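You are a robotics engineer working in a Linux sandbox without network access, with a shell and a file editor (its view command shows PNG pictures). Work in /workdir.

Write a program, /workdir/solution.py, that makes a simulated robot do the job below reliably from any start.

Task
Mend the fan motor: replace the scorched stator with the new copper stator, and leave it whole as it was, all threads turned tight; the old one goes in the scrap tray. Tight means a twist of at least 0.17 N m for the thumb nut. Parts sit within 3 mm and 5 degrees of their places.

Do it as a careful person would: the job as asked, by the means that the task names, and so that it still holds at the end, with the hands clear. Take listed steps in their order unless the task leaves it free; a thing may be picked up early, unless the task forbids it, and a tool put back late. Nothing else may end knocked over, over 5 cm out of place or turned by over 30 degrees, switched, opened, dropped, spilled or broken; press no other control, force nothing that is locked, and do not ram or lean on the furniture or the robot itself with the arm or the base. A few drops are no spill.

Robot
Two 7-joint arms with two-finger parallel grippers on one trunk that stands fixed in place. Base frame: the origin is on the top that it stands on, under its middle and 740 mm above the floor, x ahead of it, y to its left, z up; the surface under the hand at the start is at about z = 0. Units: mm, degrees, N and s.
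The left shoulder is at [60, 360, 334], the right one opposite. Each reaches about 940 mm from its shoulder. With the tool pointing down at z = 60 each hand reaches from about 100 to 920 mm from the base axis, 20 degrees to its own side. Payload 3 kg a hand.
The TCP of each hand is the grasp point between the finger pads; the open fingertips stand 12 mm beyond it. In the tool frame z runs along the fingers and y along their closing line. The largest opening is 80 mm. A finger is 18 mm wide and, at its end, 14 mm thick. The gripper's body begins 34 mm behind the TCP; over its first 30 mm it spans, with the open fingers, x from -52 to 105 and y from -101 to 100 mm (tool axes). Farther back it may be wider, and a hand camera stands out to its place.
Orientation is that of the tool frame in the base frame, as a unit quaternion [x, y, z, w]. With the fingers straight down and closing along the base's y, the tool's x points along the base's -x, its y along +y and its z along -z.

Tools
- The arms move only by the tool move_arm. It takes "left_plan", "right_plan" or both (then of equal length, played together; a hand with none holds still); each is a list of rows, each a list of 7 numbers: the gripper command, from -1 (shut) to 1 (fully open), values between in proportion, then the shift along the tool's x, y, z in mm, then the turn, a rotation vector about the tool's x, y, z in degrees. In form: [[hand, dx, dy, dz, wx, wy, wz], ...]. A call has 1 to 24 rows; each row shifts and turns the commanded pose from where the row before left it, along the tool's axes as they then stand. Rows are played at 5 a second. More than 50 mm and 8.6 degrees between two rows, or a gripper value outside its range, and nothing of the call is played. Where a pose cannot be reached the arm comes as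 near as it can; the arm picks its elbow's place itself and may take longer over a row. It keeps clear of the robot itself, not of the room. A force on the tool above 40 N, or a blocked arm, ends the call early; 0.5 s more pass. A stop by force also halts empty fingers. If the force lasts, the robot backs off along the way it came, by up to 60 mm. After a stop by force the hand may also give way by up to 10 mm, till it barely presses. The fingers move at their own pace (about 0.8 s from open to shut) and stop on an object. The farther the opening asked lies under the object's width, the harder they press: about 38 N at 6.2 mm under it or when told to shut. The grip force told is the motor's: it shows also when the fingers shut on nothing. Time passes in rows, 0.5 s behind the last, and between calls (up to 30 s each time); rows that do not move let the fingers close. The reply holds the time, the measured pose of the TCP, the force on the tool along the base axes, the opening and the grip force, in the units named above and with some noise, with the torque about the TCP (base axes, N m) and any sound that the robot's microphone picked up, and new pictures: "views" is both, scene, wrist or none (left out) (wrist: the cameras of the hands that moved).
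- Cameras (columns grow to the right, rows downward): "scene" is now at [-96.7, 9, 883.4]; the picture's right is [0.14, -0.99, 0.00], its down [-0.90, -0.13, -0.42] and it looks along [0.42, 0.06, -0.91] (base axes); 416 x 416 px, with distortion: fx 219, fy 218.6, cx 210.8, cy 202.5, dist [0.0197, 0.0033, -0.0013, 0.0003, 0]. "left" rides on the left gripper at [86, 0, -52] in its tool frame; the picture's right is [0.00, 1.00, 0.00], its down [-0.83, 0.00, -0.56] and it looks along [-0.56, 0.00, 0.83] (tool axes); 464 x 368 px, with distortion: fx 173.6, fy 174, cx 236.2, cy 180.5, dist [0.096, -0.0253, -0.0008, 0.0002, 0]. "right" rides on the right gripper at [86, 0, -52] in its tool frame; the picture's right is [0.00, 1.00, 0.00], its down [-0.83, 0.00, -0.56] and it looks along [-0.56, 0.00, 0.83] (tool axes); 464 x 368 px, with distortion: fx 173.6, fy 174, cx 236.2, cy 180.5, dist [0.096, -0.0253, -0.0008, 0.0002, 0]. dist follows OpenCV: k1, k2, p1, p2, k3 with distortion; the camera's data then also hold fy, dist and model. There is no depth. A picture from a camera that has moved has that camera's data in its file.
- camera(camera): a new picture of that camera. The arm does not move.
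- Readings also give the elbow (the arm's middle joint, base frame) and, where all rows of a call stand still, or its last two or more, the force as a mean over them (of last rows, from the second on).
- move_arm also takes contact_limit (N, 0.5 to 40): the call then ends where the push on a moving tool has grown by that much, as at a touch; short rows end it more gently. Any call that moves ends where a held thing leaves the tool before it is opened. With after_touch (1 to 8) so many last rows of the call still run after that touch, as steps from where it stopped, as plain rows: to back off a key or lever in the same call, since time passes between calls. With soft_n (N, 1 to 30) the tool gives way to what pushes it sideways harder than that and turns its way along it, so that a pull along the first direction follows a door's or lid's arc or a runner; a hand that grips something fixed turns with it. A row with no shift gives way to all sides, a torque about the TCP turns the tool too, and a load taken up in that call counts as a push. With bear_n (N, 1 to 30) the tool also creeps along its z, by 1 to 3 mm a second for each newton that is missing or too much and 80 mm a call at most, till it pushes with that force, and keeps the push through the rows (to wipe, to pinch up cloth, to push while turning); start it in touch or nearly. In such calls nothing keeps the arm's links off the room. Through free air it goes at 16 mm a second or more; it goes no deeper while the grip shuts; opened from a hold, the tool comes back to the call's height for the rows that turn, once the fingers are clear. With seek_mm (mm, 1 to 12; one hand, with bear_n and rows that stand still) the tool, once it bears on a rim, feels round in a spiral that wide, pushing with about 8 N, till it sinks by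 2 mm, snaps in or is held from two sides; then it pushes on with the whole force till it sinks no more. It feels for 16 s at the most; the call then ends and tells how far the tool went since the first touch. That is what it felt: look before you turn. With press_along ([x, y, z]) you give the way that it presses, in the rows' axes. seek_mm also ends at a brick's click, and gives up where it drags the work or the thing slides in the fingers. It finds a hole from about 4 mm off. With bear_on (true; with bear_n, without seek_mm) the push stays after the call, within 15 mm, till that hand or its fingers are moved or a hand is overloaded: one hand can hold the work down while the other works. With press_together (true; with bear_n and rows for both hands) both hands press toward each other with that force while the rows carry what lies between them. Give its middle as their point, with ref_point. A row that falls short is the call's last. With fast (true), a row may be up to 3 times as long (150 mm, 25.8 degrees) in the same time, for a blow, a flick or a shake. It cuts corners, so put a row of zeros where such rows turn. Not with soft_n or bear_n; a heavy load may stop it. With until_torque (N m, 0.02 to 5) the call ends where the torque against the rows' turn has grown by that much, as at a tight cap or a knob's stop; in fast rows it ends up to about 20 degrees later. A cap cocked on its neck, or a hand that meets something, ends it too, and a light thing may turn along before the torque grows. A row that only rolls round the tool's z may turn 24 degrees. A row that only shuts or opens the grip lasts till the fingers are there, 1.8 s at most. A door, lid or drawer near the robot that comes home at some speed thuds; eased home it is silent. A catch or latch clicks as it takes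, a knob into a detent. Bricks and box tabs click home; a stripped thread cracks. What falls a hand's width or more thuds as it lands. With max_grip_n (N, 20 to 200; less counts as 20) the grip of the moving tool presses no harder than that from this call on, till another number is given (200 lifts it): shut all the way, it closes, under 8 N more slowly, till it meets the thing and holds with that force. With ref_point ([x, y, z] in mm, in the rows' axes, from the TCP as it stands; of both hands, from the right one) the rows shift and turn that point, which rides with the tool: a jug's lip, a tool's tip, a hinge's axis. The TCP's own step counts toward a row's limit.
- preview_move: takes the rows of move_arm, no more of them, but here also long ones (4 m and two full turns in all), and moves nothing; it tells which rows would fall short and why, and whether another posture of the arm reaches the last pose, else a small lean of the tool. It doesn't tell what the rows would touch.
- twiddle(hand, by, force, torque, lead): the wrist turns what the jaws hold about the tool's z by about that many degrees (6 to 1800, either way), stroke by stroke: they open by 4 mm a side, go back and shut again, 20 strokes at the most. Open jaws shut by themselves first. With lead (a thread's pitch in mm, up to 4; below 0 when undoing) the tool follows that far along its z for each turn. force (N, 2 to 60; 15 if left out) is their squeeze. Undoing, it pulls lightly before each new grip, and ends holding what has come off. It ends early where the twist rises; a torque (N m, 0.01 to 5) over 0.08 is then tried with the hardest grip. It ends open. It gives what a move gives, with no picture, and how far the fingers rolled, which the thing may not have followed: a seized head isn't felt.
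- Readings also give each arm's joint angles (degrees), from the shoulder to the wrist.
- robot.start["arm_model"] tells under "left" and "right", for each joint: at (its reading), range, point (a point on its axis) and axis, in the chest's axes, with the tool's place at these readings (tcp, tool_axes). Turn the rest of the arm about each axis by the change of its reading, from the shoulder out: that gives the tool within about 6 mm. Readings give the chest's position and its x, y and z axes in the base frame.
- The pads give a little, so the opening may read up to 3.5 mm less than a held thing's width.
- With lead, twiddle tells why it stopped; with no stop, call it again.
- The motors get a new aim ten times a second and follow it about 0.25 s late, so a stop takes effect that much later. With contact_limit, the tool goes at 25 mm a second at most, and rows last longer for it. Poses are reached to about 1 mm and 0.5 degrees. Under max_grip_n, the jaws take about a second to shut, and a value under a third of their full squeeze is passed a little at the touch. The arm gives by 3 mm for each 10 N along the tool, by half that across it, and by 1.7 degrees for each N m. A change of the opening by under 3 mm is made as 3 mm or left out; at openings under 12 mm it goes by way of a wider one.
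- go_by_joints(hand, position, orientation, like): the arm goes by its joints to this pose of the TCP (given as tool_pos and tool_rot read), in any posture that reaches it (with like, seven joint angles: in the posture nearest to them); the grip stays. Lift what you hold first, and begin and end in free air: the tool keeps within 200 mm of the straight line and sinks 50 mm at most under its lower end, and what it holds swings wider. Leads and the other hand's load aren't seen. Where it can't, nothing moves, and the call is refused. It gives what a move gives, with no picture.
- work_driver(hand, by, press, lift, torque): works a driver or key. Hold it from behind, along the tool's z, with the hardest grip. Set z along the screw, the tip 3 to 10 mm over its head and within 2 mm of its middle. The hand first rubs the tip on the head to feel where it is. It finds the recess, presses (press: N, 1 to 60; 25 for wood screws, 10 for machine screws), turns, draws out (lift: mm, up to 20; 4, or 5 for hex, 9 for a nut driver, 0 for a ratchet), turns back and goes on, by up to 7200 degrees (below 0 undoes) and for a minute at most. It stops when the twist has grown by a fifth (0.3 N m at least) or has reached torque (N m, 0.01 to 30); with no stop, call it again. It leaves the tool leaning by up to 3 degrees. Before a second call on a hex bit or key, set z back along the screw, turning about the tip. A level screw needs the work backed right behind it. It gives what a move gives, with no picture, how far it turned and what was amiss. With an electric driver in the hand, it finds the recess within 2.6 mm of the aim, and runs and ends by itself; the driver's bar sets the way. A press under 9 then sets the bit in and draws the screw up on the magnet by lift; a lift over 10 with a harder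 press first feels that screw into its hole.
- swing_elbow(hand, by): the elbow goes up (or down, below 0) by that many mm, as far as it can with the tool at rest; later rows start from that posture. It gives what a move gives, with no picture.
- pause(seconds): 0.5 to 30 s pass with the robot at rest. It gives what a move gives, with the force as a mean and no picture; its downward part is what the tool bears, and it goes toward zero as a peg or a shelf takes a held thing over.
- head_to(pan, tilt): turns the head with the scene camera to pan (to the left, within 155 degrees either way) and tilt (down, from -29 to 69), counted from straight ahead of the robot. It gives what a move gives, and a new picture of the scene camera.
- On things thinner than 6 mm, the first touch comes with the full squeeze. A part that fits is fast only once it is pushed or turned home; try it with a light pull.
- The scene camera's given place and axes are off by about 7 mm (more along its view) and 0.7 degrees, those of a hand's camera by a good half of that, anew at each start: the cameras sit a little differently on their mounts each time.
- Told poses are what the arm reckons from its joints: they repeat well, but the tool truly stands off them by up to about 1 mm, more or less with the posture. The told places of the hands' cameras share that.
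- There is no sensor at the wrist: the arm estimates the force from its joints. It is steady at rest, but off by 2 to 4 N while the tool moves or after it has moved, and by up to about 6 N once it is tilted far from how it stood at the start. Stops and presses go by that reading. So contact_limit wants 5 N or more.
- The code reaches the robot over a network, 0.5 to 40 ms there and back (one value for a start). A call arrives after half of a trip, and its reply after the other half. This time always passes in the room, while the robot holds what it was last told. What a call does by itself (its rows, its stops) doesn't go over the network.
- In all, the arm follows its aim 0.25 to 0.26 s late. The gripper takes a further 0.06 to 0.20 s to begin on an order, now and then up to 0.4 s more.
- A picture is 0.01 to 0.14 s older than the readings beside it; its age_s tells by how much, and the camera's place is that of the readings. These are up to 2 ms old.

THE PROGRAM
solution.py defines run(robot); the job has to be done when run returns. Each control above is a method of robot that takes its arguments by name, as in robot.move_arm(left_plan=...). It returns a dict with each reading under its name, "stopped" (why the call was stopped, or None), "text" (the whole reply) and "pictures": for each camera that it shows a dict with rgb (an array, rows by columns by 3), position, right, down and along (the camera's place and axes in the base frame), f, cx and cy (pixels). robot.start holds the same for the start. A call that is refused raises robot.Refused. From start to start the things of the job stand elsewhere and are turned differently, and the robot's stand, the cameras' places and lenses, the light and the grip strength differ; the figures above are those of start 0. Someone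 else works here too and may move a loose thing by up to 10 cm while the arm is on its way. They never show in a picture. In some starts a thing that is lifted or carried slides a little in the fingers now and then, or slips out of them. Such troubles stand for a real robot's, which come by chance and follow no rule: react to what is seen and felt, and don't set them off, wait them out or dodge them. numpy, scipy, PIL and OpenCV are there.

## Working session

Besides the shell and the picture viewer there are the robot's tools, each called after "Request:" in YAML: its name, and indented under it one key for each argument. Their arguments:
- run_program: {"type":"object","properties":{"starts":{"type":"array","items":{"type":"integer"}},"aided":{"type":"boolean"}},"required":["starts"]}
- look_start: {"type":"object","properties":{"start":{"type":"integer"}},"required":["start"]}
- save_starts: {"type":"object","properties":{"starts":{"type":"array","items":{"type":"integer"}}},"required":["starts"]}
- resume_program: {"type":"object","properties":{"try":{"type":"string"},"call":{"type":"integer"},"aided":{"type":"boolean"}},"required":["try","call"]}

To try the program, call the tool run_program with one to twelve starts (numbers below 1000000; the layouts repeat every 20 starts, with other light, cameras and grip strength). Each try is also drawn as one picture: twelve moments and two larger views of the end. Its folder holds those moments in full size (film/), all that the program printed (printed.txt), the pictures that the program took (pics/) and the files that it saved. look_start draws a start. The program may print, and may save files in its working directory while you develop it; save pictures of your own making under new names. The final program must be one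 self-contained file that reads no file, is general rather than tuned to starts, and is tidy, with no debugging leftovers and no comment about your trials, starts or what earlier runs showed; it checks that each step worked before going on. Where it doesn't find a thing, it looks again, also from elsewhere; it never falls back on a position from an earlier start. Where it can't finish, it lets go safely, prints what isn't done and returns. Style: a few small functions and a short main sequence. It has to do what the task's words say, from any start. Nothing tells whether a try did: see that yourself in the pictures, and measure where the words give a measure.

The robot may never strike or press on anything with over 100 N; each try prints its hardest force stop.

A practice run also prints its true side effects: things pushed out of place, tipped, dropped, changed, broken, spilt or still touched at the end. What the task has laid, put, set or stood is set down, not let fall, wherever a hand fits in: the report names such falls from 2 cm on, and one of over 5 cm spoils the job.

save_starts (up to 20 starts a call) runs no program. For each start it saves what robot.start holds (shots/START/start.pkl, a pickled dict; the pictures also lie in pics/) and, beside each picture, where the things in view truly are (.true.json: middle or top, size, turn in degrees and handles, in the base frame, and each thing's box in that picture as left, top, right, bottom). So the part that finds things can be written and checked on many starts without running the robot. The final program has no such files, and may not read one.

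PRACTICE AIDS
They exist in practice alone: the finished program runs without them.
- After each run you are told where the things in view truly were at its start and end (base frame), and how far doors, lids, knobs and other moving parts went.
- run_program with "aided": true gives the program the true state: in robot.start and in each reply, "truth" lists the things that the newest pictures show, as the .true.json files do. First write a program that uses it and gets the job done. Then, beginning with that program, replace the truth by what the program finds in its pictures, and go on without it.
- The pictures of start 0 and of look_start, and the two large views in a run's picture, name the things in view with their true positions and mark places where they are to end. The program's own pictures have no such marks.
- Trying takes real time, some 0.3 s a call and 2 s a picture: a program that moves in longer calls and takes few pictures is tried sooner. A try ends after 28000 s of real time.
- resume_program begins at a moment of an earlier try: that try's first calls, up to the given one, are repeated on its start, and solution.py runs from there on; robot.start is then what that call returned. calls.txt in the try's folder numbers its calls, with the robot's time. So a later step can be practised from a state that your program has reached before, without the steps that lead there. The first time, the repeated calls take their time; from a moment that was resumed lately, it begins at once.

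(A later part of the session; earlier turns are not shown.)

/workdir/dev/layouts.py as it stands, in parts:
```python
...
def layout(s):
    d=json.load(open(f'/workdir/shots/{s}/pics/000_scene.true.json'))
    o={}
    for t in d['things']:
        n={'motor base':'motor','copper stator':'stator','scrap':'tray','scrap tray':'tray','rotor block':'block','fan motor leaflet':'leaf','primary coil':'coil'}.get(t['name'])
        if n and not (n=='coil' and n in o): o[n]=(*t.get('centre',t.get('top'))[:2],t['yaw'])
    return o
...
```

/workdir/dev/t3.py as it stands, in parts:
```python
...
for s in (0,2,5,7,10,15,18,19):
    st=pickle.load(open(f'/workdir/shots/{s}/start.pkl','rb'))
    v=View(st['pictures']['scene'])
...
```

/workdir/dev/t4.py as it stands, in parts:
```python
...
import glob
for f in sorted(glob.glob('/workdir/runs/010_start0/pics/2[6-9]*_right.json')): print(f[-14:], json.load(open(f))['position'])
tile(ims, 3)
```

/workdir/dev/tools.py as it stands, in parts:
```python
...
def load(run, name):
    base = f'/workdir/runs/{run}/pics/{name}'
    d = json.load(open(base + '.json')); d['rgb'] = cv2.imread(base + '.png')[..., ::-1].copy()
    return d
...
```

View /workdir/pics/m.png

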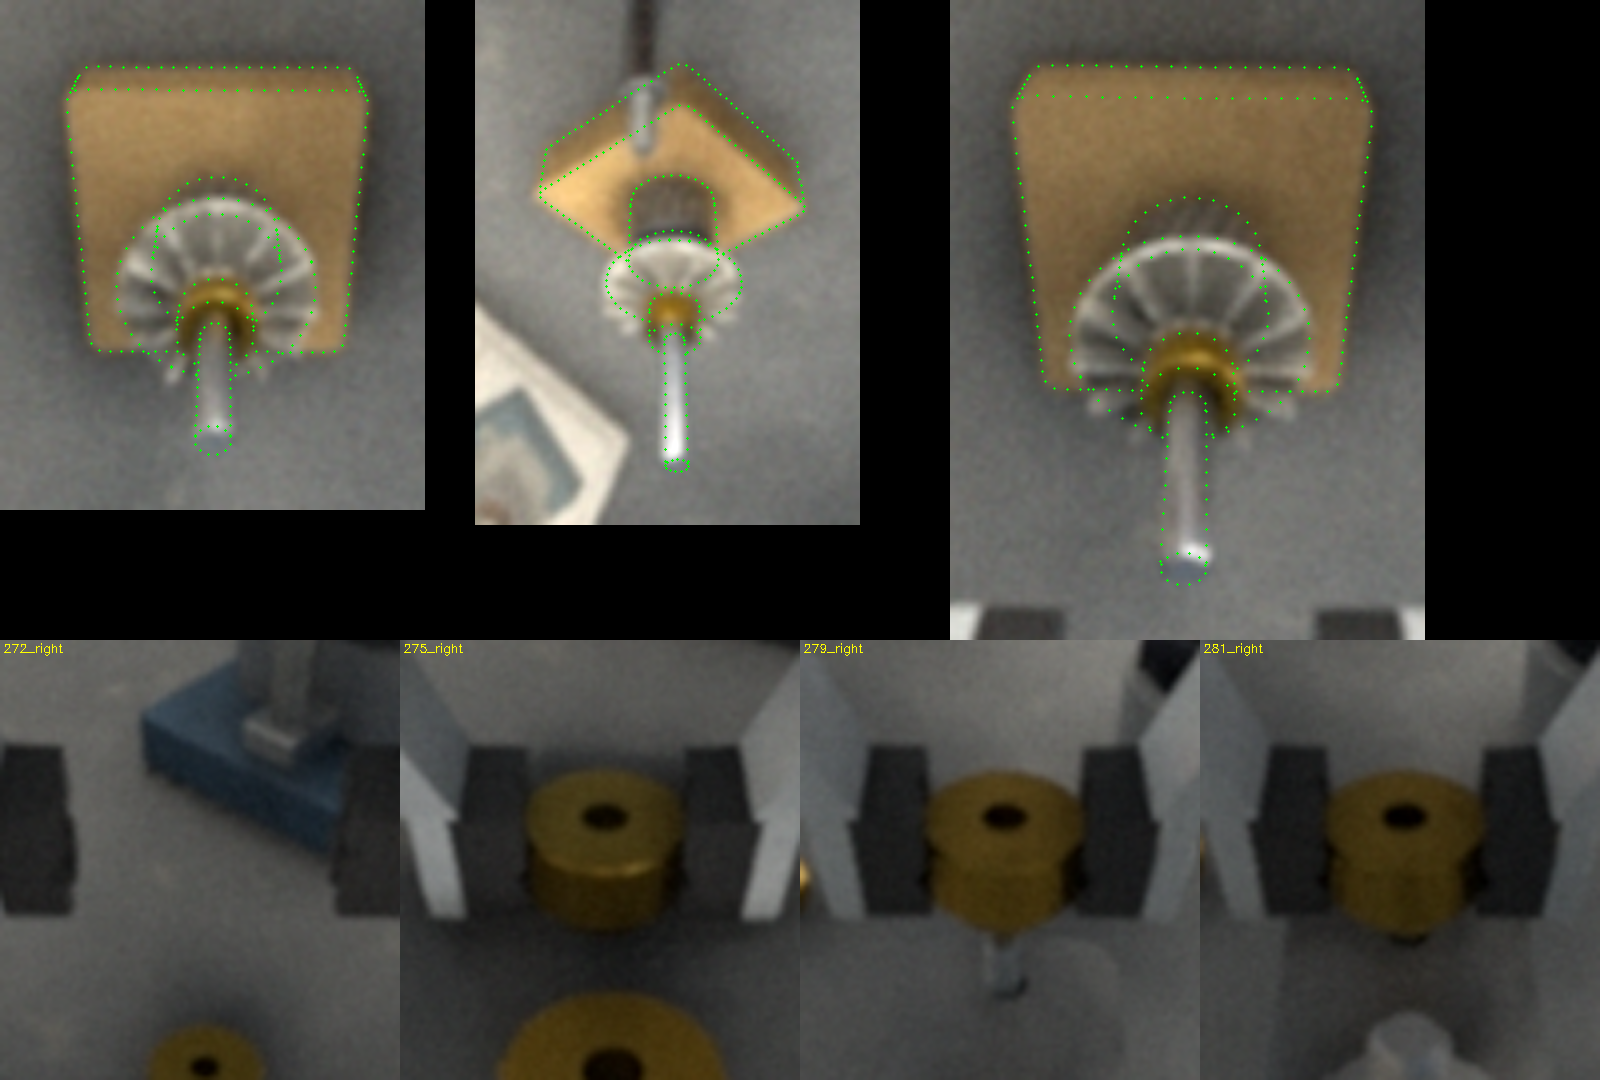

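```bash
mkdir -p /workdir/src && cd /workdir && cat > src/a_shapes.py <<'EOF'
"""Mend the fan motor: take it apart, swap its stator and put it together again.

Lengths are in mm and angles in degrees. A pose is a 4 x 4 matrix; a stance is a hand's x, y, z, yaw,
pitch and roll. A hand's own frame has z up, away from the fingertips, and its camera on the -x side.
"""
from collections import namedtuple
from functools import lru_cache

import cv2
import numpy as np
from numpy.linalg import inv, norm
from scipy.spatial.transform import Rotation


class Setback(Exception):
    """A step did not work; it may be tried again."""


# ------------------------------------------------------------------ geometry

def frame(x=0.0, y=0.0, z=0.0, yaw=0.0, pitch=0.0, roll=0.0):
    return rigid((x, y, z), Rotation.from_euler("ZYX", (yaw, pitch, roll), degrees=True).as_matrix())


def rigid(position, axes):
    pose = np.eye(4)
    pose[:3, 3], pose[:3, :3] = position, axes
    return pose


def nudge(step):
    """The pose that shifts by step[:3] and turns by the rotation vector step[3:]."""
    return rigid(step[:3], Rotation.from_rotvec(step[3:], degrees=True).as_matrix())


def as_step(pose):
    return np.r_[pose[:3, 3], Rotation.from_matrix(pose[:3, :3]).as_rotvec(degrees=True)]


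def as_stance(pose, near_yaw=0.0):
    yaw, pitch, roll = Rotation.from_matrix(pose[:3, :3]).as_euler("ZYX", degrees=True)
    return np.r_[pose[:3, 3], near_yaw + wrap(yaw - near_yaw), pitch, roll]


def apply(pose, points):
    return points @ pose[:3, :3].T + pose[:3, 3]


def spun(pose, yaw):
    """The pose turned about the vertical through its origin."""
    return rigid(pose[:3, 3], frame(yaw=yaw)[:3, :3] @ pose[:3, :3])


def raised(stance, height):
    return stance + (0, 0, height, 0, 0, 0)


def wrap(angle, period=360.0):
    return (angle + period / 2) % period - period / 2


# A shape is a tuple of upright prisms with rounded corners. A "hole" is cut out of those before it,
# and a "blunt" prism takes up room but shows no sharp edges.
Prism = namedtuple("Prism", "length width corner z0 z1 x y sort", defaults=(0.0, 0.0, "sharp"))


def disc(diameter, z0, z1, x=0.0, y=0.0, sort="sharp"):
    return Prism(diameter, diameter, diameter / 2, z0, z1, x, y, sort)


def outline(prism, spacing):
    """Points round a prism and their outward normals, seen from above."""
    a, b, r = prism.length / 2 - prism.corner, prism.width / 2 - prism.corner, prism.corner
    n = max(int(1.6 * r / spacing), 3 if a + b == 0 else int(r > 1))
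    points, normals = [], []
    for k, (sx, sy) in enumerate(((1, 1), (-1, 1), (-1, -1), (1, -1))):
        turn = (k + (np.arange(n) + 0.5) / max(n, 1)) * np.pi / 2
        arc = np.c_[np.cos(turn), np.sin(turn)]
        start, side = np.array([sx * a, sy * b]), np.array([-(sx + sy) * a, (sx - sy) * b])
        out = np.array([sx - sy, sx + sy]) * (-0.5, 0.5) * (-1, 1) if k % 2 == 0 else np.array([sx, 0.0])
        m = int(norm(side) / spacing)
        points += [start + r * arc, start + r * out + np.outer((np.arange(m) + 0.5) / max(m, 1), side)]
        normals += [arc, np.tile(out, (m, 1))]
    return np.vstack(points) + (prism.x, prism.y), np.vstack(normals)
EOF
python3 - <<'EOF'
import re
p='/workdir/src/a_shapes.py'; s=open(p).read()
s=s.replace("""        out = np.array([sx - sy, sx + sy]) * (-0.5, 0.5) * (-1, 1) if k % 2 == 0 else np.array([sx, 0.0])
""","""        out = np.array([sx - sy, sx + sy]) / 2
""")
s+='''

def inside(prism, points, grown=0.0):
    dx = np.abs(points[..., 0] - prism.x) - (prism.length / 2 - prism.corner)
    dy = np.abs(points[..., 1] - prism.y) - (prism.width / 2 - prism.corner)
    within = np.maximum(dx, 0) ** 2 + np.maximum(dy, 0) ** 2 < (prism.corner + grown) ** 2
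    return within & (points[..., 2] > prism.z0 - grown) & (points[..., 2] < prism.z1 + grown)


def filled(shape, points):
    solid = np.zeros(points.shape[:-1], bool)
    for prism in shape:
        solid = solid & ~inside(prism, points, 0.2) if prism.sort == "hole" else solid | inside(prism, points, -0.2)
    return solid


@lru_cache(maxsize=None)
def skin(shape, spacing=3.5):
    """Points all over the outside of a shape."""
    points = []
    for prism in (prism for prism in shape if prism.sort != "hole"):
        rim = outline(prism, spacing)[0]
        x, y = np.meshgrid(*(np.arange(low, high, spacing) for low, high in zip(rim.min(0), rim.max(0))))
        face = np.c_[x.ravel(), y.ravel(), np.full(x.size, (prism.z0 + prism.z1) / 2)]
        face = face[inside(prism, face), :2]
        layers = [(rim, z) for z in np.linspace(prism.z0, prism.z1, 2 + int((prism.z1 - prism.z0) / 10))]
        points += [np.c_[xy, np.full(len(xy), z)] for xy, z in layers + [(face, prism.z0), (face, prism.z1)]]
    return np.vstack(points)


def edges(shape, eye, spacing):
    """Points and directions of a shape's rims, and of its sides as they stand out for an eye."""
    points, ways = [], []
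    for prism in (prism for prism in shape if prism.sort != "blunt"):
        rim, normal = outline(prism, spacing)
        for z in (prism.z0, prism.z1):
            points.append(np.c_[rim, np.full(len(rim), z)])
            ways.append(np.c_[-normal[:, 1], normal[:, 0], np.zeros(len(rim))])
        rim, ahead = outline(prism, 0.5)[0], np.array([prism.x, prism.y]) - eye[:2]
        bearing = np.arctan2((rim - eye[:2]) @ (-ahead[1], ahead[0]), (rim - eye[:2]) @ ahead)
        z = np.arange(prism.z0 + spacing / 2, prism.z1 - 1, spacing)
        if prism.sort == "sharp" and np.ptp(bearing) < 2.5:
            for k in (bearing.argmin(), bearing.argmax()):
                points.append(np.c_[np.tile(rim[k], (len(z), 1)), z])
                ways.append(np.tile((0.0, 0.0, 1.0), (len(z), 1)))
    return np.vstack(points), np.vstack(ways)


# ------------------------------------------------------------------ the things of the job

# Each shape stands on z = 0. It looks the same when turned by its period (0: round). A grip is the
# hand's pose on the part, and the width that the jaws then read.
Kind = namedtuple("Kind", "shape colour period grip width", defaults=(None, None))
STUDS = (-48.0, 48.0)
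BASE = Kind((Prism(124, 92, 2, 0, 15.3), *(Prism(23, 18, 0.5, 15.3, 21, x) for x in (-44.5, 44.5)),
             Prism(66.8, 66.8, 1, 15.3, 40), Prism(57.6, 57.6, 0.5, 35, 40, sort="hole"),
             disc(47.5, 15.3, 35, sort="hole"), disc(20, 15.3, 24), disc(9, 15.3, 24, sort="hole"),
             *(disc(10.3, 21, 88, x) for x in STUDS), *(disc(6, 88, 104, x) for x in STUDS)), "blue", 180)
STATOR = Kind((disc(47, 0, 39.5, sort="blunt"), Prism(56, 56, 5.6, 8, 31.7)), "copper", 90, frame(-10, 0, 27), 56)
ROTOR = Kind((disc(8, 0, 19), disc(30.4, 19, 43), disc(14, 43, 59, sort="blunt"), disc(44.5, 50, 51.5),
              disc(17.5, 59, 69.5), disc(8, 69.5, 106)), "brass", 0, frame(0, 0, 86), 8)
BRACKET = Kind((*(Prism(8, 19, 0.5, 0, 30, x) for x in (-29, 29)), Prism(120, 40, 8.3, 30, 36), disc(26, 36, 48.5),
                disc(10, 30, 48.5, sort="hole"), *(disc(7.6, 30, 36, x, sort="hole") for x in STUDS)),
               "pale", 180, frame(0, 0, 35.5), 40)
NUT = Kind((disc(16, 0, 5.2), disc(24, 5.2, 14.2), disc(6.2, 0, 14.2, sort="hole")), "brass", 0, frame(0, 0, 14), 23)
BLOCK = Kind((Prism(70.2, 70.2, 3.5, 0, 20), disc(9.4, 2, 20, sort="hole")), "tan", 90)
TRAY = Kind((Prism(115, 115, 3, 0, 22), Prism(109, 109, 1, 4, 22, sort="hole")), "red", 90)
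LEAFLET = Kind((Prism(327, 420, 1, -1, 0, 163.5),), "pale", 360)


class Thing:
    """A thing that rests on the table, or on a host (another thing or a hand) with which it moves."""

    def __init__(self, name, kind, host=None, local=None):
        self.name, self.kind, self.host, self.local, self.riders = name, kind, None, None, []
        self.rest_on(host, local)

    def rest_on(self, host, local):
        if self.host:
            self.host.riders.remove(self)
        if host:
            host.riders.append(self)
        self.host, self.local = host, local

    @property
    def pose(self):
        return self.host.pose @ self.local if self.host else self.local

    @property
    def root(self):
        return self.host.root if self.host else self

    def members(self):
        """The shapes of this thing and of all that rides on it, with their poses in its frame."""
        riding = [(shape, rider.local @ local) for rider in self.riders for shape, local in rider.members()]
        return [(self.kind.shape, np.eye(4))] + riding

    def skin(self):
        return np.vstack([apply(local, skin(shape)) for shape, local in self.members()])

    def seen_edges(self, eye, spacing):
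        """The edges that an eye sees, all in this thing's frame."""
        members = self.members()
        found = [(local, *edges(shape, apply(inv(local), eye), spacing)) for shape, local in members]
        points = np.vstack([apply(local, points) for local, points, _ in found])
        ways = np.vstack([ways @ local[:3, :3].T for local, _, ways in found])
        for steps in (np.r_[1.0, 2.0, 4.0], np.r_[3.0, 5:12, 12:100:2.5]):
            sight = (eye - points) / norm(eye - points, axis=1, keepdims=True)
            rays = points[:, None] + sight[:, None] * steps[:, None]
            clear = ~np.any([filled(shape, apply(inv(local), rays)).any(1) for shape, local in members], axis=0)
            points, ways = points[clear], ways[clear]
        return points, ways
'''
open(p,'w').write(s)
EOF
cat > src/b_vision.py <<'EOF'


# ------------------------------------------------------------------ seeing

Sighting = namedtuple("Sighting", "view points pixels normals weights")
STANDING = (20, 20, 0.7, 0.01, 0.01, 20)  # how far a thing on the table may be off: shifts, then turns
LOOSE = (20, 20, 6, 1, 1, 20)
MOUNT = (3, 3, 6, 0.5, 0.5, 0.5)
FIXED = (1e-4,) * 6


def sample(image, pixels, how=cv2.INTER_LINEAR):
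    flat = pixels.reshape(-1, 2).astype(np.float32)
    values = cv2.remap(image, np.resize(flat, (len(flat) // 1024 + 1, 1024, 2)), None, how)
    return values.reshape(-1, *image.shape[2:])[:len(flat)].reshape(*pixels.shape[:-1], *image.shape[2:])


class View:
    """A picture with its camera; mount is how the camera truly sits, seen from where it is said to be."""

    def __init__(self, picture, mount=np.eye(4)):
        self.rgb = cv2.GaussianBlur(picture["rgb"].astype(np.float32), (0, 0), 0.6)
        self.told = rigid(picture["position"], np.c_[picture["right"], picture["down"], picture["along"]])
        self.mount = mount
        self.focal = np.array([picture["f"], picture.get("fy", picture["f"])])
        self.middle = np.array([picture["cx"], picture["cy"]])
        self.dist = picture.get("dist", np.zeros(5))
        self.free = np.pad(np.ones(np.subtract(self.rgb.shape[:2], 8), np.uint8), 4)
        r, g, b = np.moveaxis(self.rgb, 2, 0)
        tones = np.dstack([(r + g + b) / 3, r - b, (r + b) / 2 - g])
        level = cv2.GaussianBlur(tones[..., 0], (0, 0), 4)[..., None] + 25
        self.du, self.dv = (cv2.Scharr(tones, -1, k, 1 - k) / 32 / level for k in (1, 0))
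        uu, vv, uv = (self.du ** 2).sum(2), (self.dv ** 2).sum(2), (self.du * self.dv).sum(2)
        self.faint = max(0.015 ** 2, 4 * np.median(uu + vv))
        self.grain = np.dstack([uu - vv, 2 * uv]) / (uu + vv + self.faint)[..., None]

    @property
    def eye(self):
        return (self.told @ self.mount)[:3, 3]

    def project(self, points, mount_step=np.zeros(6)):
        seen = apply(inv(self.told @ self.mount @ nudge(mount_step)), points)
        x, y = np.moveaxis(seen[..., :2] / np.maximum(seen[..., 2:], 1.0), -1, 0)
        k1, k2, p1, p2, k3 = self.dist
        rr = np.minimum(x * x + y * y, 3.0)
        scale = 1 + rr * (k1 + rr * (k2 + rr * k3))
        u = x * scale + 2 * p1 * x * y + p2 * (rr + 2 * x * x)
        v = y * scale + 2 * p2 * x * y + p1 * (rr + 2 * y * y)
        return np.clip(np.stack([u, v], -1) * self.focal + self.middle, -9999, 9999)

    def hide(self, shape, pose, margin=2):
        for prism in (prism for prism in shape if prism.sort != "hole"):
            rim = outline(prism, 5.0)[0]
            corners = np.vstack([np.c_[rim, np.full(len(rim), z)] for z in (prism.z0, prism.z1)])
            hull = cv2.convexHull(np.round(self.project(apply(pose, corners))).astype(np.int32))
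            cv2.fillConvexPoly(self.free, hull, 0)
            cv2.polylines(self.free, [hull], True, 0, 2 * margin + 1)

    def hide_thing(self, thing, margin=2):
        for shape, local in thing.members():
            self.hide(shape, thing.pose @ local, margin)

    def pixel_size(self, pose):
        return norm(self.eye - pose[:3, 3]) / self.focal[0]

    def expect(self, thing, pose, spacing):
        """A thing's edge points (in its own frame), their pixels, and the edges' normals in the picture."""
        points, ways = thing.seen_edges(apply(inv(pose), self.eye), max(2.0, spacing * self.pixel_size(pose)))
        pixels = self.project(apply(pose, points))
        along = self.project(apply(pose, points + 0.1 * ways)) - pixels
        return points, pixels, along[:, ::-1] * (1, -1) / np.maximum(norm(along, axis=1, keepdims=True), 1e-9)

    def agreement(self, pixels, normals):
        """From 0 to 1: how well the picture has edges that run as expected."""
        doubled = np.c_[normals[:, 0] ** 2 - normals[:, 1] ** 2, 2 * normals[:, 0] * normals[:, 1]]
        free = sample(self.free, pixels, cv2.INTER_NEAREST)
        total = ((sample(self.grain, pixels) * doubled).sum(-1) * free).sum(-1)
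        return total / np.maximum(free.sum(-1), max(0.4 * len(normals), 1))

    def sighting(self, thing, pose, reach):
        """For each edge point, the best edge in the picture within reach pixels."""
        points, pixels, normals = self.expect(thing, pose, 2.0)
        steps = np.arange(-reach - 0.5, reach + 0.6, 0.5)
        line = pixels[:, None] + steps[:, None] * normals[:, None]
        slopes = [sample(slope, line, cv2.INTER_CUBIC) for slope in (self.du, self.dv)]
        strength = norm(slopes[0] * normals[:, None, :1] + slopes[1] * normals[:, None, 1:], axis=-1)
        peak = (strength[:, 1:-1] >= strength[:, :-2]) & (strength[:, 1:-1] > strength[:, 2:])
        best = 1 + (peak * np.sqrt(strength[:, 1:-1]) * np.exp(-0.5 * (steps[1:-1] / reach) ** 2)).argmax(1)
        before, top, after = (strength[np.arange(len(best)), best + k] for k in (-1, 0, 1))
        shift = steps[best] + np.clip(0.25 * (after - before) / np.maximum(2 * top - before - after, 1e-9), -1, 1)
        weights = peak.any(1) * top ** 2 / (top ** 2 + 0.04 ** 2) * sample(self.free, pixels, cv2.INTER_NEAREST)
        return Sighting(self, points, pixels + shift[:, None] * normals, normals, weights * 40 / max(weights.sum(), 40))


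def solve(sightings, pose, pivot, slack, mount_slack=FIXED, tolerance=0.4):
    """The pose, moved about a pivot, and the step of the camera's mount that explain the sightings best."""
    def moved(steps):
        return pivot @ nudge(steps[:6]) @ inv(pivot) @ pose

    def misses(steps):
        return np.concatenate([((s.view.project(apply(moved(steps), s.points), steps[6:]) - s.pixels)
                                * s.normals).sum(1) for s in sightings])

    steps, prior = np.zeros(12), (0.4 / np.r_[slack, mount_slack]) ** 2
    miss = misses(steps)
    slope = np.array([misses(0.01 * unit) - miss for unit in np.eye(12)]).T / 0.01
    for width in tolerance * np.array([30, 10, 3, 1.5, 1, 1, 1]):
        weights = np.concatenate([s.weights for s in sightings]) / (1 + (miss / width) ** 2)
        weighed = slope.T * weights
        steps = steps - np.linalg.solve(weighed @ slope + np.diag(prior), weighed @ miss + prior * steps)
        miss = misses(steps)
    return moved(steps), steps[6:]


def refine(view, thing, start, slack=STANDING, pivot=None):
    """The pose near start at which a thing's edges fit the picture, and how well they fit."""
    pivot, pose = frame(*start[:3, 3]) if pivot is None else pivot, start
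    for reach in (3.0, 2.0, 1.2):
        pose = solve([view.sighting(thing, pose, reach)], start, pivot, slack, tolerance=0.3 * reach)[0]
    return pose, view.agreement(*view.expect(thing, pose, 2.0)[1:])


def search(view, thing, guess, radius, spread):
    """The best pose within a radius of the guess and a spread of yaw to either side, and how well it fits."""
    step = 1.5 * view.pixel_size(guess)
    grid = np.mgrid[-int(radius / step):int(radius / step) + 1, -int(radius / step):int(radius / step) + 1, :1]
    shifts = step * grid.reshape(3, -1).T
    yaw_step = np.degrees(1.5 * step / norm(skin(thing.kind.shape)[:, :2], axis=1).max())
    count, best = int(spread / yaw_step + 0.5), (-1.0, guess)
    for yaw in yaw_step * np.arange(-count, count + 1):
        pose = spun(guess, yaw)
        points, _, normals = view.expect(thing, pose, 4.0)
        scores = view.agreement(view.project(apply(pose, points) + shifts[:, None]), normals)
        if scores.max() > best[0]:
            best = scores.max(), frame(*shifts[scores.argmax()]) @ pose
    return best[1], best[0]
EOF
cat > dev/common.py <<'EOF'
import json, sys, pickle, glob, time
for f in ('a_shapes', 'b_vision'): exec(compile(open(f'/workdir/src/{f}.py').read(), f, 'exec'))
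def load(run, name):
    base = f'/workdir/runs/{run}/pics/{name}'
    d = json.load(open(base + '.json')); d['rgb'] = cv2.imread(base + '.png')[..., ::-1].copy()
    return d
def shot(s): return pickle.load(open(f'/workdir/shots/{s}/start.pkl', 'rb'))
def shot_truth(s): return {t['name']: t for t in json.load(open(f'/workdir/shots/{s}/pics/000_scene.true.json'))['things'] if 'centre' in t}
def overlay(view, uvs, scale=4, margin=12, box=None, gain=1.4, text=''):
    uv = np.vstack(uvs)
    x0, y0, x1, y1 = box or (*np.maximum(uv.min(0) - margin, 0).astype(int), *(uv.max(0) + margin).astype(int))
    im = np.clip(view.rgb[y0:y1, x0:x1, ::-1] * gain * (0.6 + 0.4 * view.free[y0:y1, x0:x1, None]), 0, 255).astype(np.uint8)
    im = cv2.resize(im, None, fx=scale, fy=scale, interpolation=cv2.INTER_CUBIC)
    for k, u in enumerate(uvs):
        for p in u: cv2.circle(im, tuple(np.round((p - (x0, y0) + 0.5) * scale - 0.5).astype(int)), 1, [(0, 255, 0), (0, 0, 255), (255, 0, 255)][k % 3], -1)
    cv2.putText(im, text, (3, 12), 0, 0.45, (0, 255, 255), 1)
    return im
def tile(ims, cols, out='/workdir/pics/m.png'):
    h = max(i.shape[0] for i in ims); w = max(i.shape[1] for i in ims)
    ims = [np.pad(i, ((0, h - i.shape[0]), (0, w - i.shape[1]), (0, 0))) for i in ims]
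    while len(ims) % cols: ims.append(np.zeros_like(ims[0]))
    cv2.imwrite(out, np.vstack([np.hstack(ims[i:i + cols]) for i in range(0, len(ims), cols)]))
def whole_motor(pose):
    m = Thing('motor', BASE, None, pose)
    Thing('old', STATOR, m, frame(z=27)); Thing('rotor', ROTOR, m, frame(z=18)); Thing('br', BRACKET, m, frame(z=58.3))
    for x in STUDS: Thing('nut', NUT, m, frame(x, 0, 94.2))
    return m
EOF
cat > dev/t5.py <<'EOF'
exec(open('/workdir/dev/common.py').read())
rows = {}
for s in range(20):
    v = View(shot(s)['pictures']['scene']); T = shot_truth(s)
    P = np.dstack([*np.meshgrid(np.arange(100, 450, 5.), np.arange(-250, 400, 5.)), np.zeros((130, 70))])
    table = np.median(sample(v.rgb, v.project(P)).reshape(-1, 3), axis=0)
    line = f'{s:2d} faint {v.faint**.5:.3f} tab {table.round()} '
    for name, kind in (('motor base', BASE), ('copper stator', STATOR), ('rotor block', BLOCK), ('scrap tray', TRAY), ('fan motor leaflet', LEAFLET)):
        if name not in T: continue
        t = T[name]; g = frame(*t['centre'][:2], 0, t['yaw'])
        if kind is LEAFLET: g = spun(g, 90) @ frame(-96.5, 0, 0, 0, -54)
        th = whole_motor(g) if kind is BASE else Thing(name, kind, None, g)
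        t0 = time.time(); p, sc = search(v, th, g, 25, 5); p, q = refine(v, th, p)
        line += f'| {np.round(p[:2,3]-g[:2,3])} {wrap(as_stance(p)[3]-as_stance(g)[3]):.0f} {q:.2f} '
        pts = {BASE: [(x, y, 15) for x in (-50, 0, 50) for y in (-41, 41)], STATOR: [(20 * np.cos(a), 20 * np.sin(a), 38) for a in np.arange(8) * .785], BLOCK: [(x, y, 20) for x in (-20, 20) for y in (-20, 20)], TRAY: [(x, y, 4) for x in (-20, 20) for y in (-20, 20)], LEAFLET: [(300, y, 0) for y in (-100, -50, 0, 50)]}[kind]
        def hsv(pts):
            c = sample(v.rgb, v.project(apply(p, np.array(pts, float)))) / table
            return cv2.cvtColor(c[None].astype(np.float32), cv2.COLOR_RGB2HSV)[0]
        rows.setdefault(name, []).append(hsv(pts))
        if kind is BASE:
            rows.setdefault('nut', []).append(hsv([(x + 5, 4, 108) for x in STUDS])); rows.setdefault('bracket', []).append(hsv([(x, y, 94) for x in (-24, 24) for y in (-10, 10)]))
    print(line)
for k, r in rows.items():
    r = np.vstack(r); r[:, 0] = wrap(r[:, 0] - 120) + 120; print(k, np.percentile(r, [10, 25, 50, 75, 90], axis=0).T.round(2).tolist())
EOF
time python3 dev/t5.py
```

```text
Traceback (most recent call last):
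  File "/workdir/dev/t5.py", line 15, in <module>
    pts = {BASE: [(x, y, 15) for x in (-50, 0, 50) for y in (-41, 41)], STATOR: [(20 * np.cos(a), 20 * np.sin(a), 38) for a in np.arange(8) * .785], BLOCK: [(x, y, 20) for x in (-20, 20) for y in (-20, 20)], TRAY: [(x, y, 4) for x in (-20, 20) for y in (-20, 20)], LEAFLET: [(300, y, 0) for y in (-100, -50, 0, 50)]}[kind]
          ^^^^^^^^^^^^^^^^^^^^^^^^^^^^^^^^^^^^^^^^^^^^^^^^^^^^^^^^^^^^^^^^^^^^^^^^^^^^^^^^^^^^^^^^^^^^^^^^^^^^^^^^^^^^^^^^^^^^^^^^^^^^^^^^^^^^^^^^^^^^^^^^^^^^^^^^^^^^^^^^^^^^^^^^^^^^^^^^^^^^^^^^^^^^^^^^^^^^^^^^^^^^^^^^^^^^^^^^^^^^^^^^^^^^^^^^^^^^^^^^^^^^^^^^^^^^^^^^^^^^^^^^^^^^^^^^^^^^^^^^^^^^^^^^^^^^^^^^^^^^^^^^^^
TypeError: unhashable type: 'numpy.ndarray'

real	0m0.477s
user	0m0.555s
sys	0m0.048s
```

```bash
cd /workdir && sed -i 's/pts = {BASE: \(.*\), STATOR: \(.*\), BLOCK: \(.*\), TRAY: \(.*\), LEAFLET: \(.*\)}\[kind\]/pts = dict(blue=\1, copper=\2, tan=\3, red=\4, pale=\5)[kind.colour]/' dev/t5.py && time python3 dev/t5.py
```

```text
 0 faint 0.022 tab [107. 102.  97.] | [-21. -10.] 0 0.61 | [-19. -16.] -3 0.45 | [-23. -11.] 1 0.84 | [-20.  -7.] 0 0.89 | [-21.  -8.] 1 0.61 
 1 faint 0.021 tab [84. 82. 76.] | [9. 6.] -1 0.41 | [8. 8.] 2 0.67 | [ 9. 11.] -0 0.80 | [-21.   5.] -1 0.65 
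 2 faint 0.022 tab [113. 113. 113.] | [ 1. -7.] -0 0.45 | [ 4. -3.] 1 0.50 | [ 1. -7.] 0 0.80 | [ 3. -5.] 0 0.53 
 3 faint 0.028 tab [ 96. 101. 107.] | [-2. -2.] 0 0.45 | [-3.  4.] 3 0.42 | [-3. -5.] 0 0.78 | [-2. -3.] 0 0.61 
 4 faint 0.031 tab [87. 88. 91.] | [2. 2.] -1 0.44 | [-10.  -3.] 4 0.46 | [4. 6.] -0 0.77 | [2. 2.] 0 0.87 | [-27.   2.] -1 0.47 
 5 faint 0.019 tab [95. 92. 89.] | [3. 9.] 0 0.47 | [2. 1.] -9 0.53 | [ 9. 13.] 0 0.74 | [5. 5.] -1 0.86 | [-22.   7.] -2 0.74 
 6 faint 0.022 tab [97. 93. 93.] | [-1. -3.] 0 0.44 | [-1.  1.] 1 0.52 | [-1. -3.] -0 0.73 | [ 1. -5.] -0 0.52 
 7 faint 0.023 tab [86. 86. 86.] | [-0. -6.] -0 0.62 | [-9. -2.] 8 0.52 | [ 0. -5.] 0 0.84 | [ 2. -7.] -1 0.58 
 8 faint 0.021 tab [110. 111. 117.] | [10.  7.] 0 0.52 | [13.  7.] -2 0.66 | [13. 10.] 2 0.81 | [13.  6.] 0 0.90 | [19. 16.] 1 0.57 
 9 faint 0.024 tab [109. 111. 110.] | [-5. -1.] 1 0.45 | [-2. -2.] -2 0.56 | [-6. -3.] 0 0.84 | [-6.  1.] -0 0.87 | [-3. -4.] 0 0.56 
10 faint 0.021 tab [108. 110. 106.] | [-5.  2.] -0 0.57 | [-10.   5.] -15 0.53 | [2. 7.] 0 0.79 | [-4.  1.] -1 0.88 | [-17.  -8.] 6 0.58 
11 faint 0.019 tab [107. 109. 107.] | [-6.  6.] -1 0.50 | [-10.   2.] 4 0.39 | [-4.  9.] -0 0.79 | [-31.  -3.] 3 0.65 
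12 faint 0.023 tab [106. 105. 104.] | [3. 1.] -0 0.47 | [-3. -2.] 1 0.52 | [-0.  2.] 1 0.83 | [ 5. -1.] 1 0.89 | [-33.   3.] 1 0.55 
13 faint 0.020 tab [108. 107. 102.] | [-12.  -4.] -0 0.56 | [-4. 16.] 6 0.35 | [-13.  -7.] -0 0.72 | [-19.   2.] -1 0.87 | [-16.  -4.] -1 0.62 
14 faint 0.029 tab [88. 84. 81.] | [0. 7.] -1 0.47 | [ 1. 10.] -1 0.50 | [1. 6.] -0 0.78 | [2. 2.] -1 0.56 
15 faint 0.020 tab [100. 103. 102.] | [12. -5.] -0 0.65 | [15. -7.] -5 0.60 | [-21.  -3.] 1 0.65 
16 faint 0.034 tab [ 93.  96. 100.] | [ 8. -4.] -0 0.47 | [2. 6.] 9 0.39 | [10. -1.] -1 0.78 | [14.  6.] -0 0.49 
17 faint 0.030 tab [96. 96. 97.] | [ 4. -7.] -1 0.53 | [ 2. -6.] 2 0.62 | [ 9. -7.] -0 0.80 | [-28.  -9.] -0 0.59 
18 faint 0.025 tab [102. 103. 102.] | [14. -6.] -0 0.50 | [17. -7.] -1 0.63 | [18. -7.] -1 0.80 | [-20.  -6.] -1 0.59 
19 faint 0.024 tab [109. 112. 111.] | [-1.  0.] 1 0.62 | [8. 2.] -0 0.61 | [-3.  0.] 1 0.82 | [-0.  2.] 0 0.59 
motor base [[44.88, 186.16, 208.04, 209.22, 210.33], [0.02, 0.1, 0.26, 0.3, 0.34], [0.78, 0.84, 0.93, 1.19, 1.42]]
nut [[39.99, 41.13, 41.96, 44.14, 45.38], [0.39, 0.4, 0.45, 0.5, 0.54], [0.95, 0.98, 1.09, 1.39, 1.53]]
bracket [[43.59, 72.87, 178.59, 200.06, 205.83], [0.01, 0.01, 0.02, 0.03, 0.05], [1.29, 1.34, 1.5, 1.74, 1.85]]
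copper stator [[9.21, 11.96, 14.97, 17.04, 18.37], [0.1, 0.18, 0.27, 0.33, 0.38], [0.66, 0.75, 0.89, 1.03, 1.18]]
rotor block [[35.6, 36.1, 36.85, 37.58, 38.27], [0.4, 0.4, 0.41, 0.42, 0.43], [1.47, 1.5, 1.54, 1.6, 1.63]]
scrap tray [[-0.8, -0.44, -0.2, 0.0, 0.14], [0.56, 0.57, 0.59, 0.61, 0.64], [1.39, 1.41, 1.43, 1.46, 1.48]]
fan motor leaflet [[43.59, 49.45, 115.08, 210.98, 212.88], [0.02, 0.04, 0.06, 0.12, 0.18], [1.06, 1.18, 1.39, 1.66, 1.76]]
real	0m3.371s
user	0m3.479s
sys	0m0.080s
```

```bash
cd /workdir && cat > dev/t6.py <<'EOF'
exec(open('/workdir/dev/common.py').read())
ims=[]
for s in (0, 1, 4, 5, 10, 12):
    v = View(shot(s)['pictures']['scene']); T = shot_truth(s)
    t = T['fan motor leaflet']; g = spun(frame(*t['centre'][:2], 0, t['yaw']), 90) @ frame(-96.5, 0, 0, 0, -54)
    th = Thing('l', LEAFLET, None, g)
    p, sc = search(v, th, g, 35, 5); p, q = refine(v, th, p)
    print(t['size'], t['tilt'])
    ims.append(overlay(v, [v.expect(th, p, 2)[1], v.expect(th, g, 2)[1]], 4, gain=1))
tile(ims, 3)
EOF
python3 dev/t6.py
```

```text
[420.0, 193.0, 265.0] 0
[420.0, 193.0, 265.0] 0
[420.0, 193.0, 265.0] 0
[420.0, 193.0, 265.0] 0
[420.0, 193.0, 265.0] 0
[420.0, 193.0, 265.0] 0
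```

View /workdir/pics/m.png

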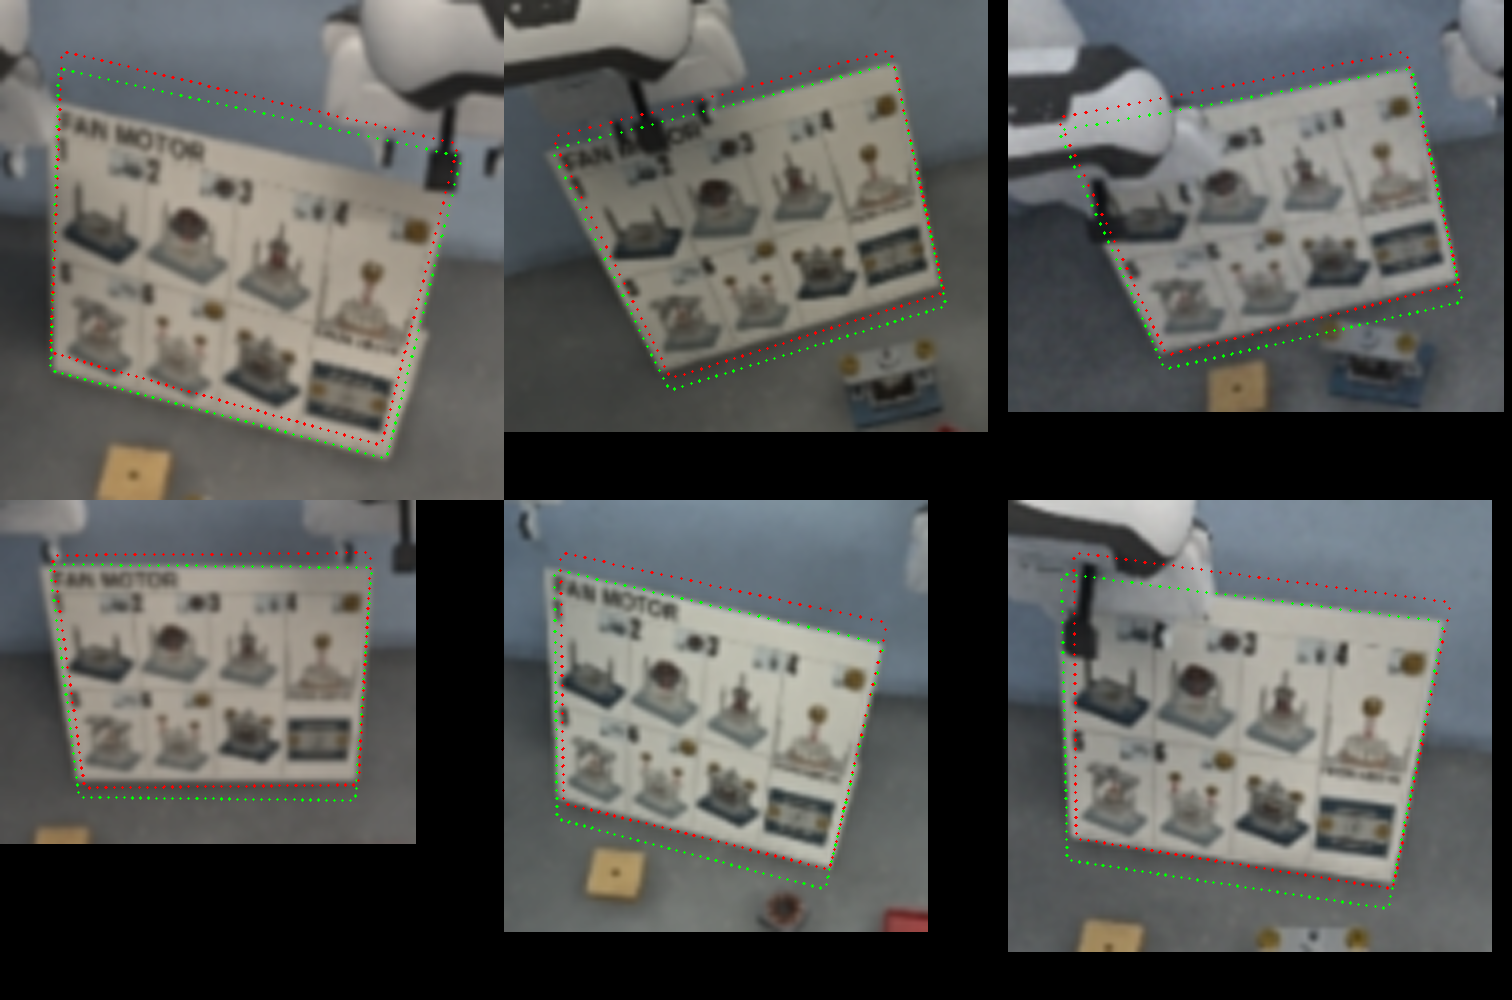

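```bash
cd /workdir && cat > dev/t6.py <<'EOF'
exec(open('/workdir/dev/common.py').read())
V = [(View(shot(s)['pictures']['scene']), shot_truth(s)['fan motor leaflet']) for s in range(20)]
for depth in (80, 96.5, 110, 125, 140, 160):
    K = Kind((Prism(np.hypot(depth, 265), 420, 1, -1, 0, np.hypot(depth, 265) / 2),), 'pale', 360); out = []
    for v, t in V:
        g = spun(frame(*t['centre'][:2], 0, t['yaw']), 90) @ frame(-96.5, 0, 0, 0, -np.degrees(np.arctan2(265, depth)))
        th = Thing('l', K, None, g)
        p, sc = search(v, th, g, 35, 5); p, q = refine(v, th, p); out.append((q, *(p - g)[:2, 3]))
    print(depth, np.mean(out, 0).round(2), np.min(out, 0).round(2))
EOF
python3 dev/t6.py
```

```text
80 [ 0.52 21.96 -0.91] [  0.42  -3.82 -16.03]
96.5 [ 0.6  18.09  0.25] [  0.45   3.09 -15.52]
110 [ 0.73 11.35 -1.87] [  0.66  -2.92 -14.11]
125 [ 0.67 15.53 -3.92] [  0.59  -2.99 -20.38]
140 [ 0.78  5.18 -1.89] [  0.63 -18.38 -13.46]
160 [ 0.75  1.04 -0.54] [  0.6  -21.57 -12.83]
```

```bash
cd /workdir && python3 - <<'EOF'
p='/workdir/src/a_shapes.py'; s=open(p).read()
s=s[:s.index('# Each shape stands on z = 0.')]+'''# Each shape stands on z = 0 and looks the same when turned by its period (0: it is round). A grip is
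# the hand's pose on the part and the width that the jaws then read; rests are the ways it can lie.
Kind = namedtuple("Kind", "shape colour period grip width rests", defaults=(None, None, (np.eye(4),)))
STUDS = (-48.0, 48.0)
BASE = Kind((Prism(124, 92, 2, 0, 15.3), *(Prism(23, 18, 0.5, 15.3, 21, x) for x in (-44.5, 44.5)),
             Prism(66.8, 66.8, 1, 15.3, 40), Prism(57.6, 57.6, 0.5, 35, 40, sort="hole"),
             disc(47.5, 15.3, 35, sort="hole"), disc(20, 15.3, 24), disc(9, 15.3, 24, sort="hole"),
             *(disc(10.3, 21, 88, x) for x in STUDS), *(disc(6, 88, 104, x) for x in STUDS)), "blue", 180)
STATOR = Kind((disc(47, 0, 39.5, sort="blunt"), Prism(56, 56, 5.6, 8, 31.7)), "copper", 90, frame(-10, 0, 27), 56)
ROTOR = Kind((disc(8, 0, 19), disc(30.4, 19, 43), disc(14, 43, 59, sort="blunt"), disc(44.5, 50, 51.5),
              disc(17.5, 59, 69.5), disc(8, 69.5, 106)), "brass", 0, frame(0, 0, 86), 8)
BRACKET = Kind((*(Prism(8, 19, 0.5, 0, 30, x) for x in (-29, 29)), Prism(120, 40, 8.3, 30, 36), disc(26, 36, 48.5),
                disc(10, 30, 48.5, sort="hole"), *(disc(7.6, 30, 36, x, sort="hole") for x in STUDS)),
               "pale", 180, frame(0, 0, 35.5), 40)
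NUT = Kind((disc(16, 0, 5.2), disc(24, 5.2, 14.2), disc(6.2, 0, 14.2, sort="hole")), "brass", 0, frame(0, 0, 14), 23)
BLOCK = Kind((Prism(70.2, 70.2, 3.5, 0, 20), disc(9.4, 2, 20, sort="hole")), "tan", 90)
TRAY = Kind((Prism(115, 115, 3, 0, 22), Prism(109, 109, 1, 4, 22, sort="hole")), "red", 90)
LEAFLET = Kind((Prism(304, 420, 1, -1, 0),), "pale", 360, rests=(frame(z=132.5, pitch=-60.5),))


'''+s[s.index('class Thing:'):]
s=s.replace('''    def seen_edges(self''','''    @property
    def radius(self):
        return norm(skin(self.kind.shape)[:, :2], axis=1).max()

    def seen_edges(self''')
open(p,'w').write(s)
p='/workdir/src/b_vision.py'; s=open(p).read()
s=s.replace("norm(skin(thing.kind.shape)[:, :2], axis=1).max())","thing.radius)")
s=s.replace('''FIXED = (1e-4,) * 6
''','''FIXED = (1e-4,) * 6
CELL = 4.0
TABLE = np.moveaxis(np.mgrid[-80:720:CELL, -700:700:CELL, :1], 0, -1)[:, :, 0]
# The least and the most hue, saturation and brightness, with the table taken as a grey of brightness 1.
COLOURS = {"blue": ((190, 0.17, 0.3), (225, 1, 2)), "brass": ((36, 0.33, 0.3), (60, 1, 4)),
           "copper": ((5, 0.17, 0.3), (27, 1, 4)), "tan": ((27, 0.28, 0.7), (44, 0.65, 4)),
           "red": ((-15, 0.4, 0.5), (5, 1, 4)), "pale": ((-60, 0, 1.2), (300, 0.2, 9)),
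           "black": ((-60, 0, 0), (300, 1, 0.5))}
''')
s=s.replace('''    def pixel_size(self''','''    def from_above(self, height):
        """The colours (hue, saturation, brightness) that lie over the table's cells, and which are seen."""
        pixels = self.project(TABLE + (0, 0, height))
        rgb, seen = sample(self.rgb, pixels), sample(self.free, pixels, cv2.INTER_NEAREST) > 0
        middle = seen & (norm(TABLE - (260, 0, 0), axis=-1) < 330)
        tint = np.median(rgb[middle], axis=0) if middle.any() else np.float32(100)
        colours = cv2.cvtColor(rgb / tint, cv2.COLOR_RGB2HSV)
        colours[..., 0] = wrap(colours[..., 0] - 120) + 120
        return colours, seen

    def pixel_size(self''')
s+='''

def kernel(radius):
    return cv2.getStructuringElement(cv2.MORPH_ELLIPSE, (2 * int(radius / CELL + 0.5) + 1,) * 2)


def patches(view, thing):
    """The middles of the patches that have a thing's colour and about its size."""
    top = apply(thing.kind.rests[0], skin(thing.kind.shape))[:, 2].max()
    colours, seen = view.from_above(20.0 if thing.kind is BASE else top / 2)
    mask = cv2.inRange(colours, *np.float64(COLOURS[thing.kind.colour])) & seen
    mask = cv2.morphologyEx(mask, cv2.MORPH_CLOSE, kernel(min(0.4 * thing.radius, 25)))
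    _, _, stats, middles = cv2.connectedComponentsWithStats(mask)
    share = stats[:, cv2.CC_STAT_AREA] * CELL ** 2 / thing.radius ** 2
    return [TABLE[0, 0] + (CELL * row, CELL * column, 0)
            for (column, row), size in zip(middles[1:], share[1:]) if 0.12 < size < 9]


def detect(view, thing):
    """The poses in which a picture may show a thing, each with a score; the likeliest first."""
    colours, seen = view.from_above(10.0)
    found = []
    for middle in patches(view, thing):
        for rest in thing.kind.rests:
            spread = 40 if thing.kind is LEAFLET else thing.kind.period / 2 if rest is thing.kind.rests[0] else 180
            pose = search(view, thing, frame(*middle) @ rest, 8 + min(0.6 * thing.radius, 70), spread)[0]
            pose, fit = refine(view, thing, pose)
            around = np.abs(norm(TABLE[..., :2] - pose[:2, 3], axis=-1) - thing.radius - 25) < 12
            crowded = (seen & (colours[..., 1] > 0.3))[around].mean() if around.any() else 1.0
            found.append((fit - crowded, pose))
    return sorted(found, key=lambda entry: -entry[0])
'''
open(p,'w').write(s)
EOF
cat > dev/t7.py <<'EOF'
exec(open('/workdir/dev/common.py').read())
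for s in range(20):
    v = View(shot(s)['pictures']['scene']); T = shot_truth(s); line = f'{s:2d} '; t0 = time.time()
    for name, kind in (('fan motor leaflet', LEAFLET), ('scrap tray', TRAY), ('motor base', BASE), ('rotor block', BLOCK), ('copper stator', STATOR)):
        th = whole_motor(np.eye(4)) if kind is BASE else Thing(name, kind, None, np.eye(4))
        f = detect(v, th)
        if not f: line += '| none '; continue
        th.local = f[0][1]; v.hide_thing(th, 0)
        e = norm(f[0][1][:2, 3] - T[name]['centre'][:2]) if name in T else -1
        line += f'| {name[:3]} {e:3.0f} n{len(f)} ' + ' '.join('%.2f' % q for q, _ in f[:2]).ljust(10) + (str(f[0][1][:2, 3].round()) if e < 0 or e > 40 else '')
    print(line, '%.1fs' % (time.time() - t0))
EOF
python3 dev/t7.py
```

```text
 0 | fan  57 n4 0.51 0.42 [510. 149.]| scr  21 n1 0.89      | mot  23 n3 0.58 0.16 | rot  26 n2 0.84 -0.06| cop  23 n1 0.47       2.3s
 1 | fan  13 n3 0.72 0.40 | scr  -1 n1 0.90      [ 176. -130.]| mot  11 n5 0.40 0.09 | rot  14 n2 0.80 0.14 | cop  11 n3 0.67 0.47  2.1s
 2 | fan  20 n3 0.82 0.39 | scr  -1 n1 0.86      [ 239. -277.]| mot   7 n6 0.42 0.22 | rot   7 n1 0.80      | cop   3 n2 0.58 0.11  2.6s
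 3 | fan  24 n4 0.81 0.38 | scr  -1 n1 0.87      [ 112. -152.]| mot   3 n5 0.43 0.20 | rot   6 n2 0.78 0.14 | cop   6 n2 0.43 0.38  2.5s
 4 | fan  14 n3 0.68 0.40 | scr   3 n1 0.87      | mot   3 n3 0.41 0.18 | rot   7 n2 0.77 -0.09| cop  15 n3 0.39 0.15  1.6s
 5 | fan  16 n3 0.70 0.41 | scr   7 n1 0.86      | mot   9 n3 0.47 0.22 | rot  16 n2 0.74 -0.11| cop   2 n2 0.54 0.51  1.5s
 6 | fan  22 n4 0.86 0.35 | scr  -1 n1 0.88      [ 288. -171.]| mot   3 n3 0.43 0.26 | rot   3 n2 0.73 -0.00| cop   9 n2 0.46 0.09  1.4s
 7 | fan 716 n3 0.37 0.14 [ 92. 491.]| scr  -1 n1 0.88      [ 151. -165.]| mot   6 n6 0.60 0.20 | rot   5 n3 0.84 0.15 | cop   8 n3 0.49 0.36  3.4s
 8 | fan  14 n3 0.71 0.34 | scr  14 n1 0.90      | mot  12 n3 0.52 0.23 | rot  16 n2 0.81 -0.06| cop  15 n3 0.66 0.50  1.8s
 9 | fan  38 n3 0.41 0.41 | scr   6 n1 0.87      | mot   5 n6 0.45 0.23 | rot   7 n2 0.84 0.09 | cop  18 n2 0.51 0.17  3.4s
10 | fan  18 n4 0.86 0.47 | scr   4 n1 0.88      | mot   5 n3 0.56 0.21 | rot   7 n2 0.79 -0.21| cop  11 n2 0.49 0.39  1.6s
11 | fan  29 n3 0.43 0.34 | scr  -1 n1 0.90      [147. 131.]| mot   8 n5 0.48 0.20 | rot   9 n2 0.79 -0.33| cop   6 n1 0.44       2.4s
12 | fan  16 n3 0.67 0.43 | scr   5 n1 0.89      | mot   3 n3 0.46 0.23 | rot   2 n2 0.83 -0.08| cop 1059 n3 0.41 0.37 [ 683. -678.] 2.0s
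13 | fan  39 n3 0.62 0.42 | scr  19 n1 0.88      | mot  13 n5 0.53 0.18 | rot  15 n2 0.72 -0.10| cop  15 n2 0.54 0.25  1.8s
14 | fan 635 n3 0.27 0.24 [ 68. 504.]| scr  -1 n1 0.87      [ 146. -115.]| mot   7 n4 0.48 0.20 | rot   6 n2 0.78 0.02 | cop   9 n4 0.56 0.55  2.1s
15 | fan 658 n4 0.32 0.32 [ 90. 490.]| scr  -1 n1 0.90      [299. -90.]| mot  13 n6 0.62 0.23 | rot  -1 n4 0.84 0.33 [374. 166.]| cop  16 n5 0.59 0.38  3.6s
16 | fan  11 n3 0.64 0.27 | scr  -1 n1 0.89      [191.  32.]| mot   9 n3 0.43 0.14 | rot  11 n2 0.78 -0.19| cop   7 n2 0.38 0.22  1.9s
17 | fan  34 n3 0.47 0.44 | scr  -1 n1 0.86      [ 291. -178.]| mot   8 n3 0.50 0.18 | rot  11 n2 0.80 -0.27| cop   6 n3 0.62 0.45  2.2s
18 | fan   6 n4 0.82 0.46 | scr  -1 n1 0.88      [304. -76.]| mot  15 n3 0.50 0.26 | rot  19 n2 0.80 -0.11| cop  12 n3 0.51 0.27  2.3s
19 | fan 259 n2 0.21 0.12 [378. -70.]| scr  -1 n1 0.88      [ 238. -116.]| mot   1 n7 0.62 0.19 | rot   3 n3 0.82 0.16 | cop   7 n3 0.64 0.47  3.6s
```

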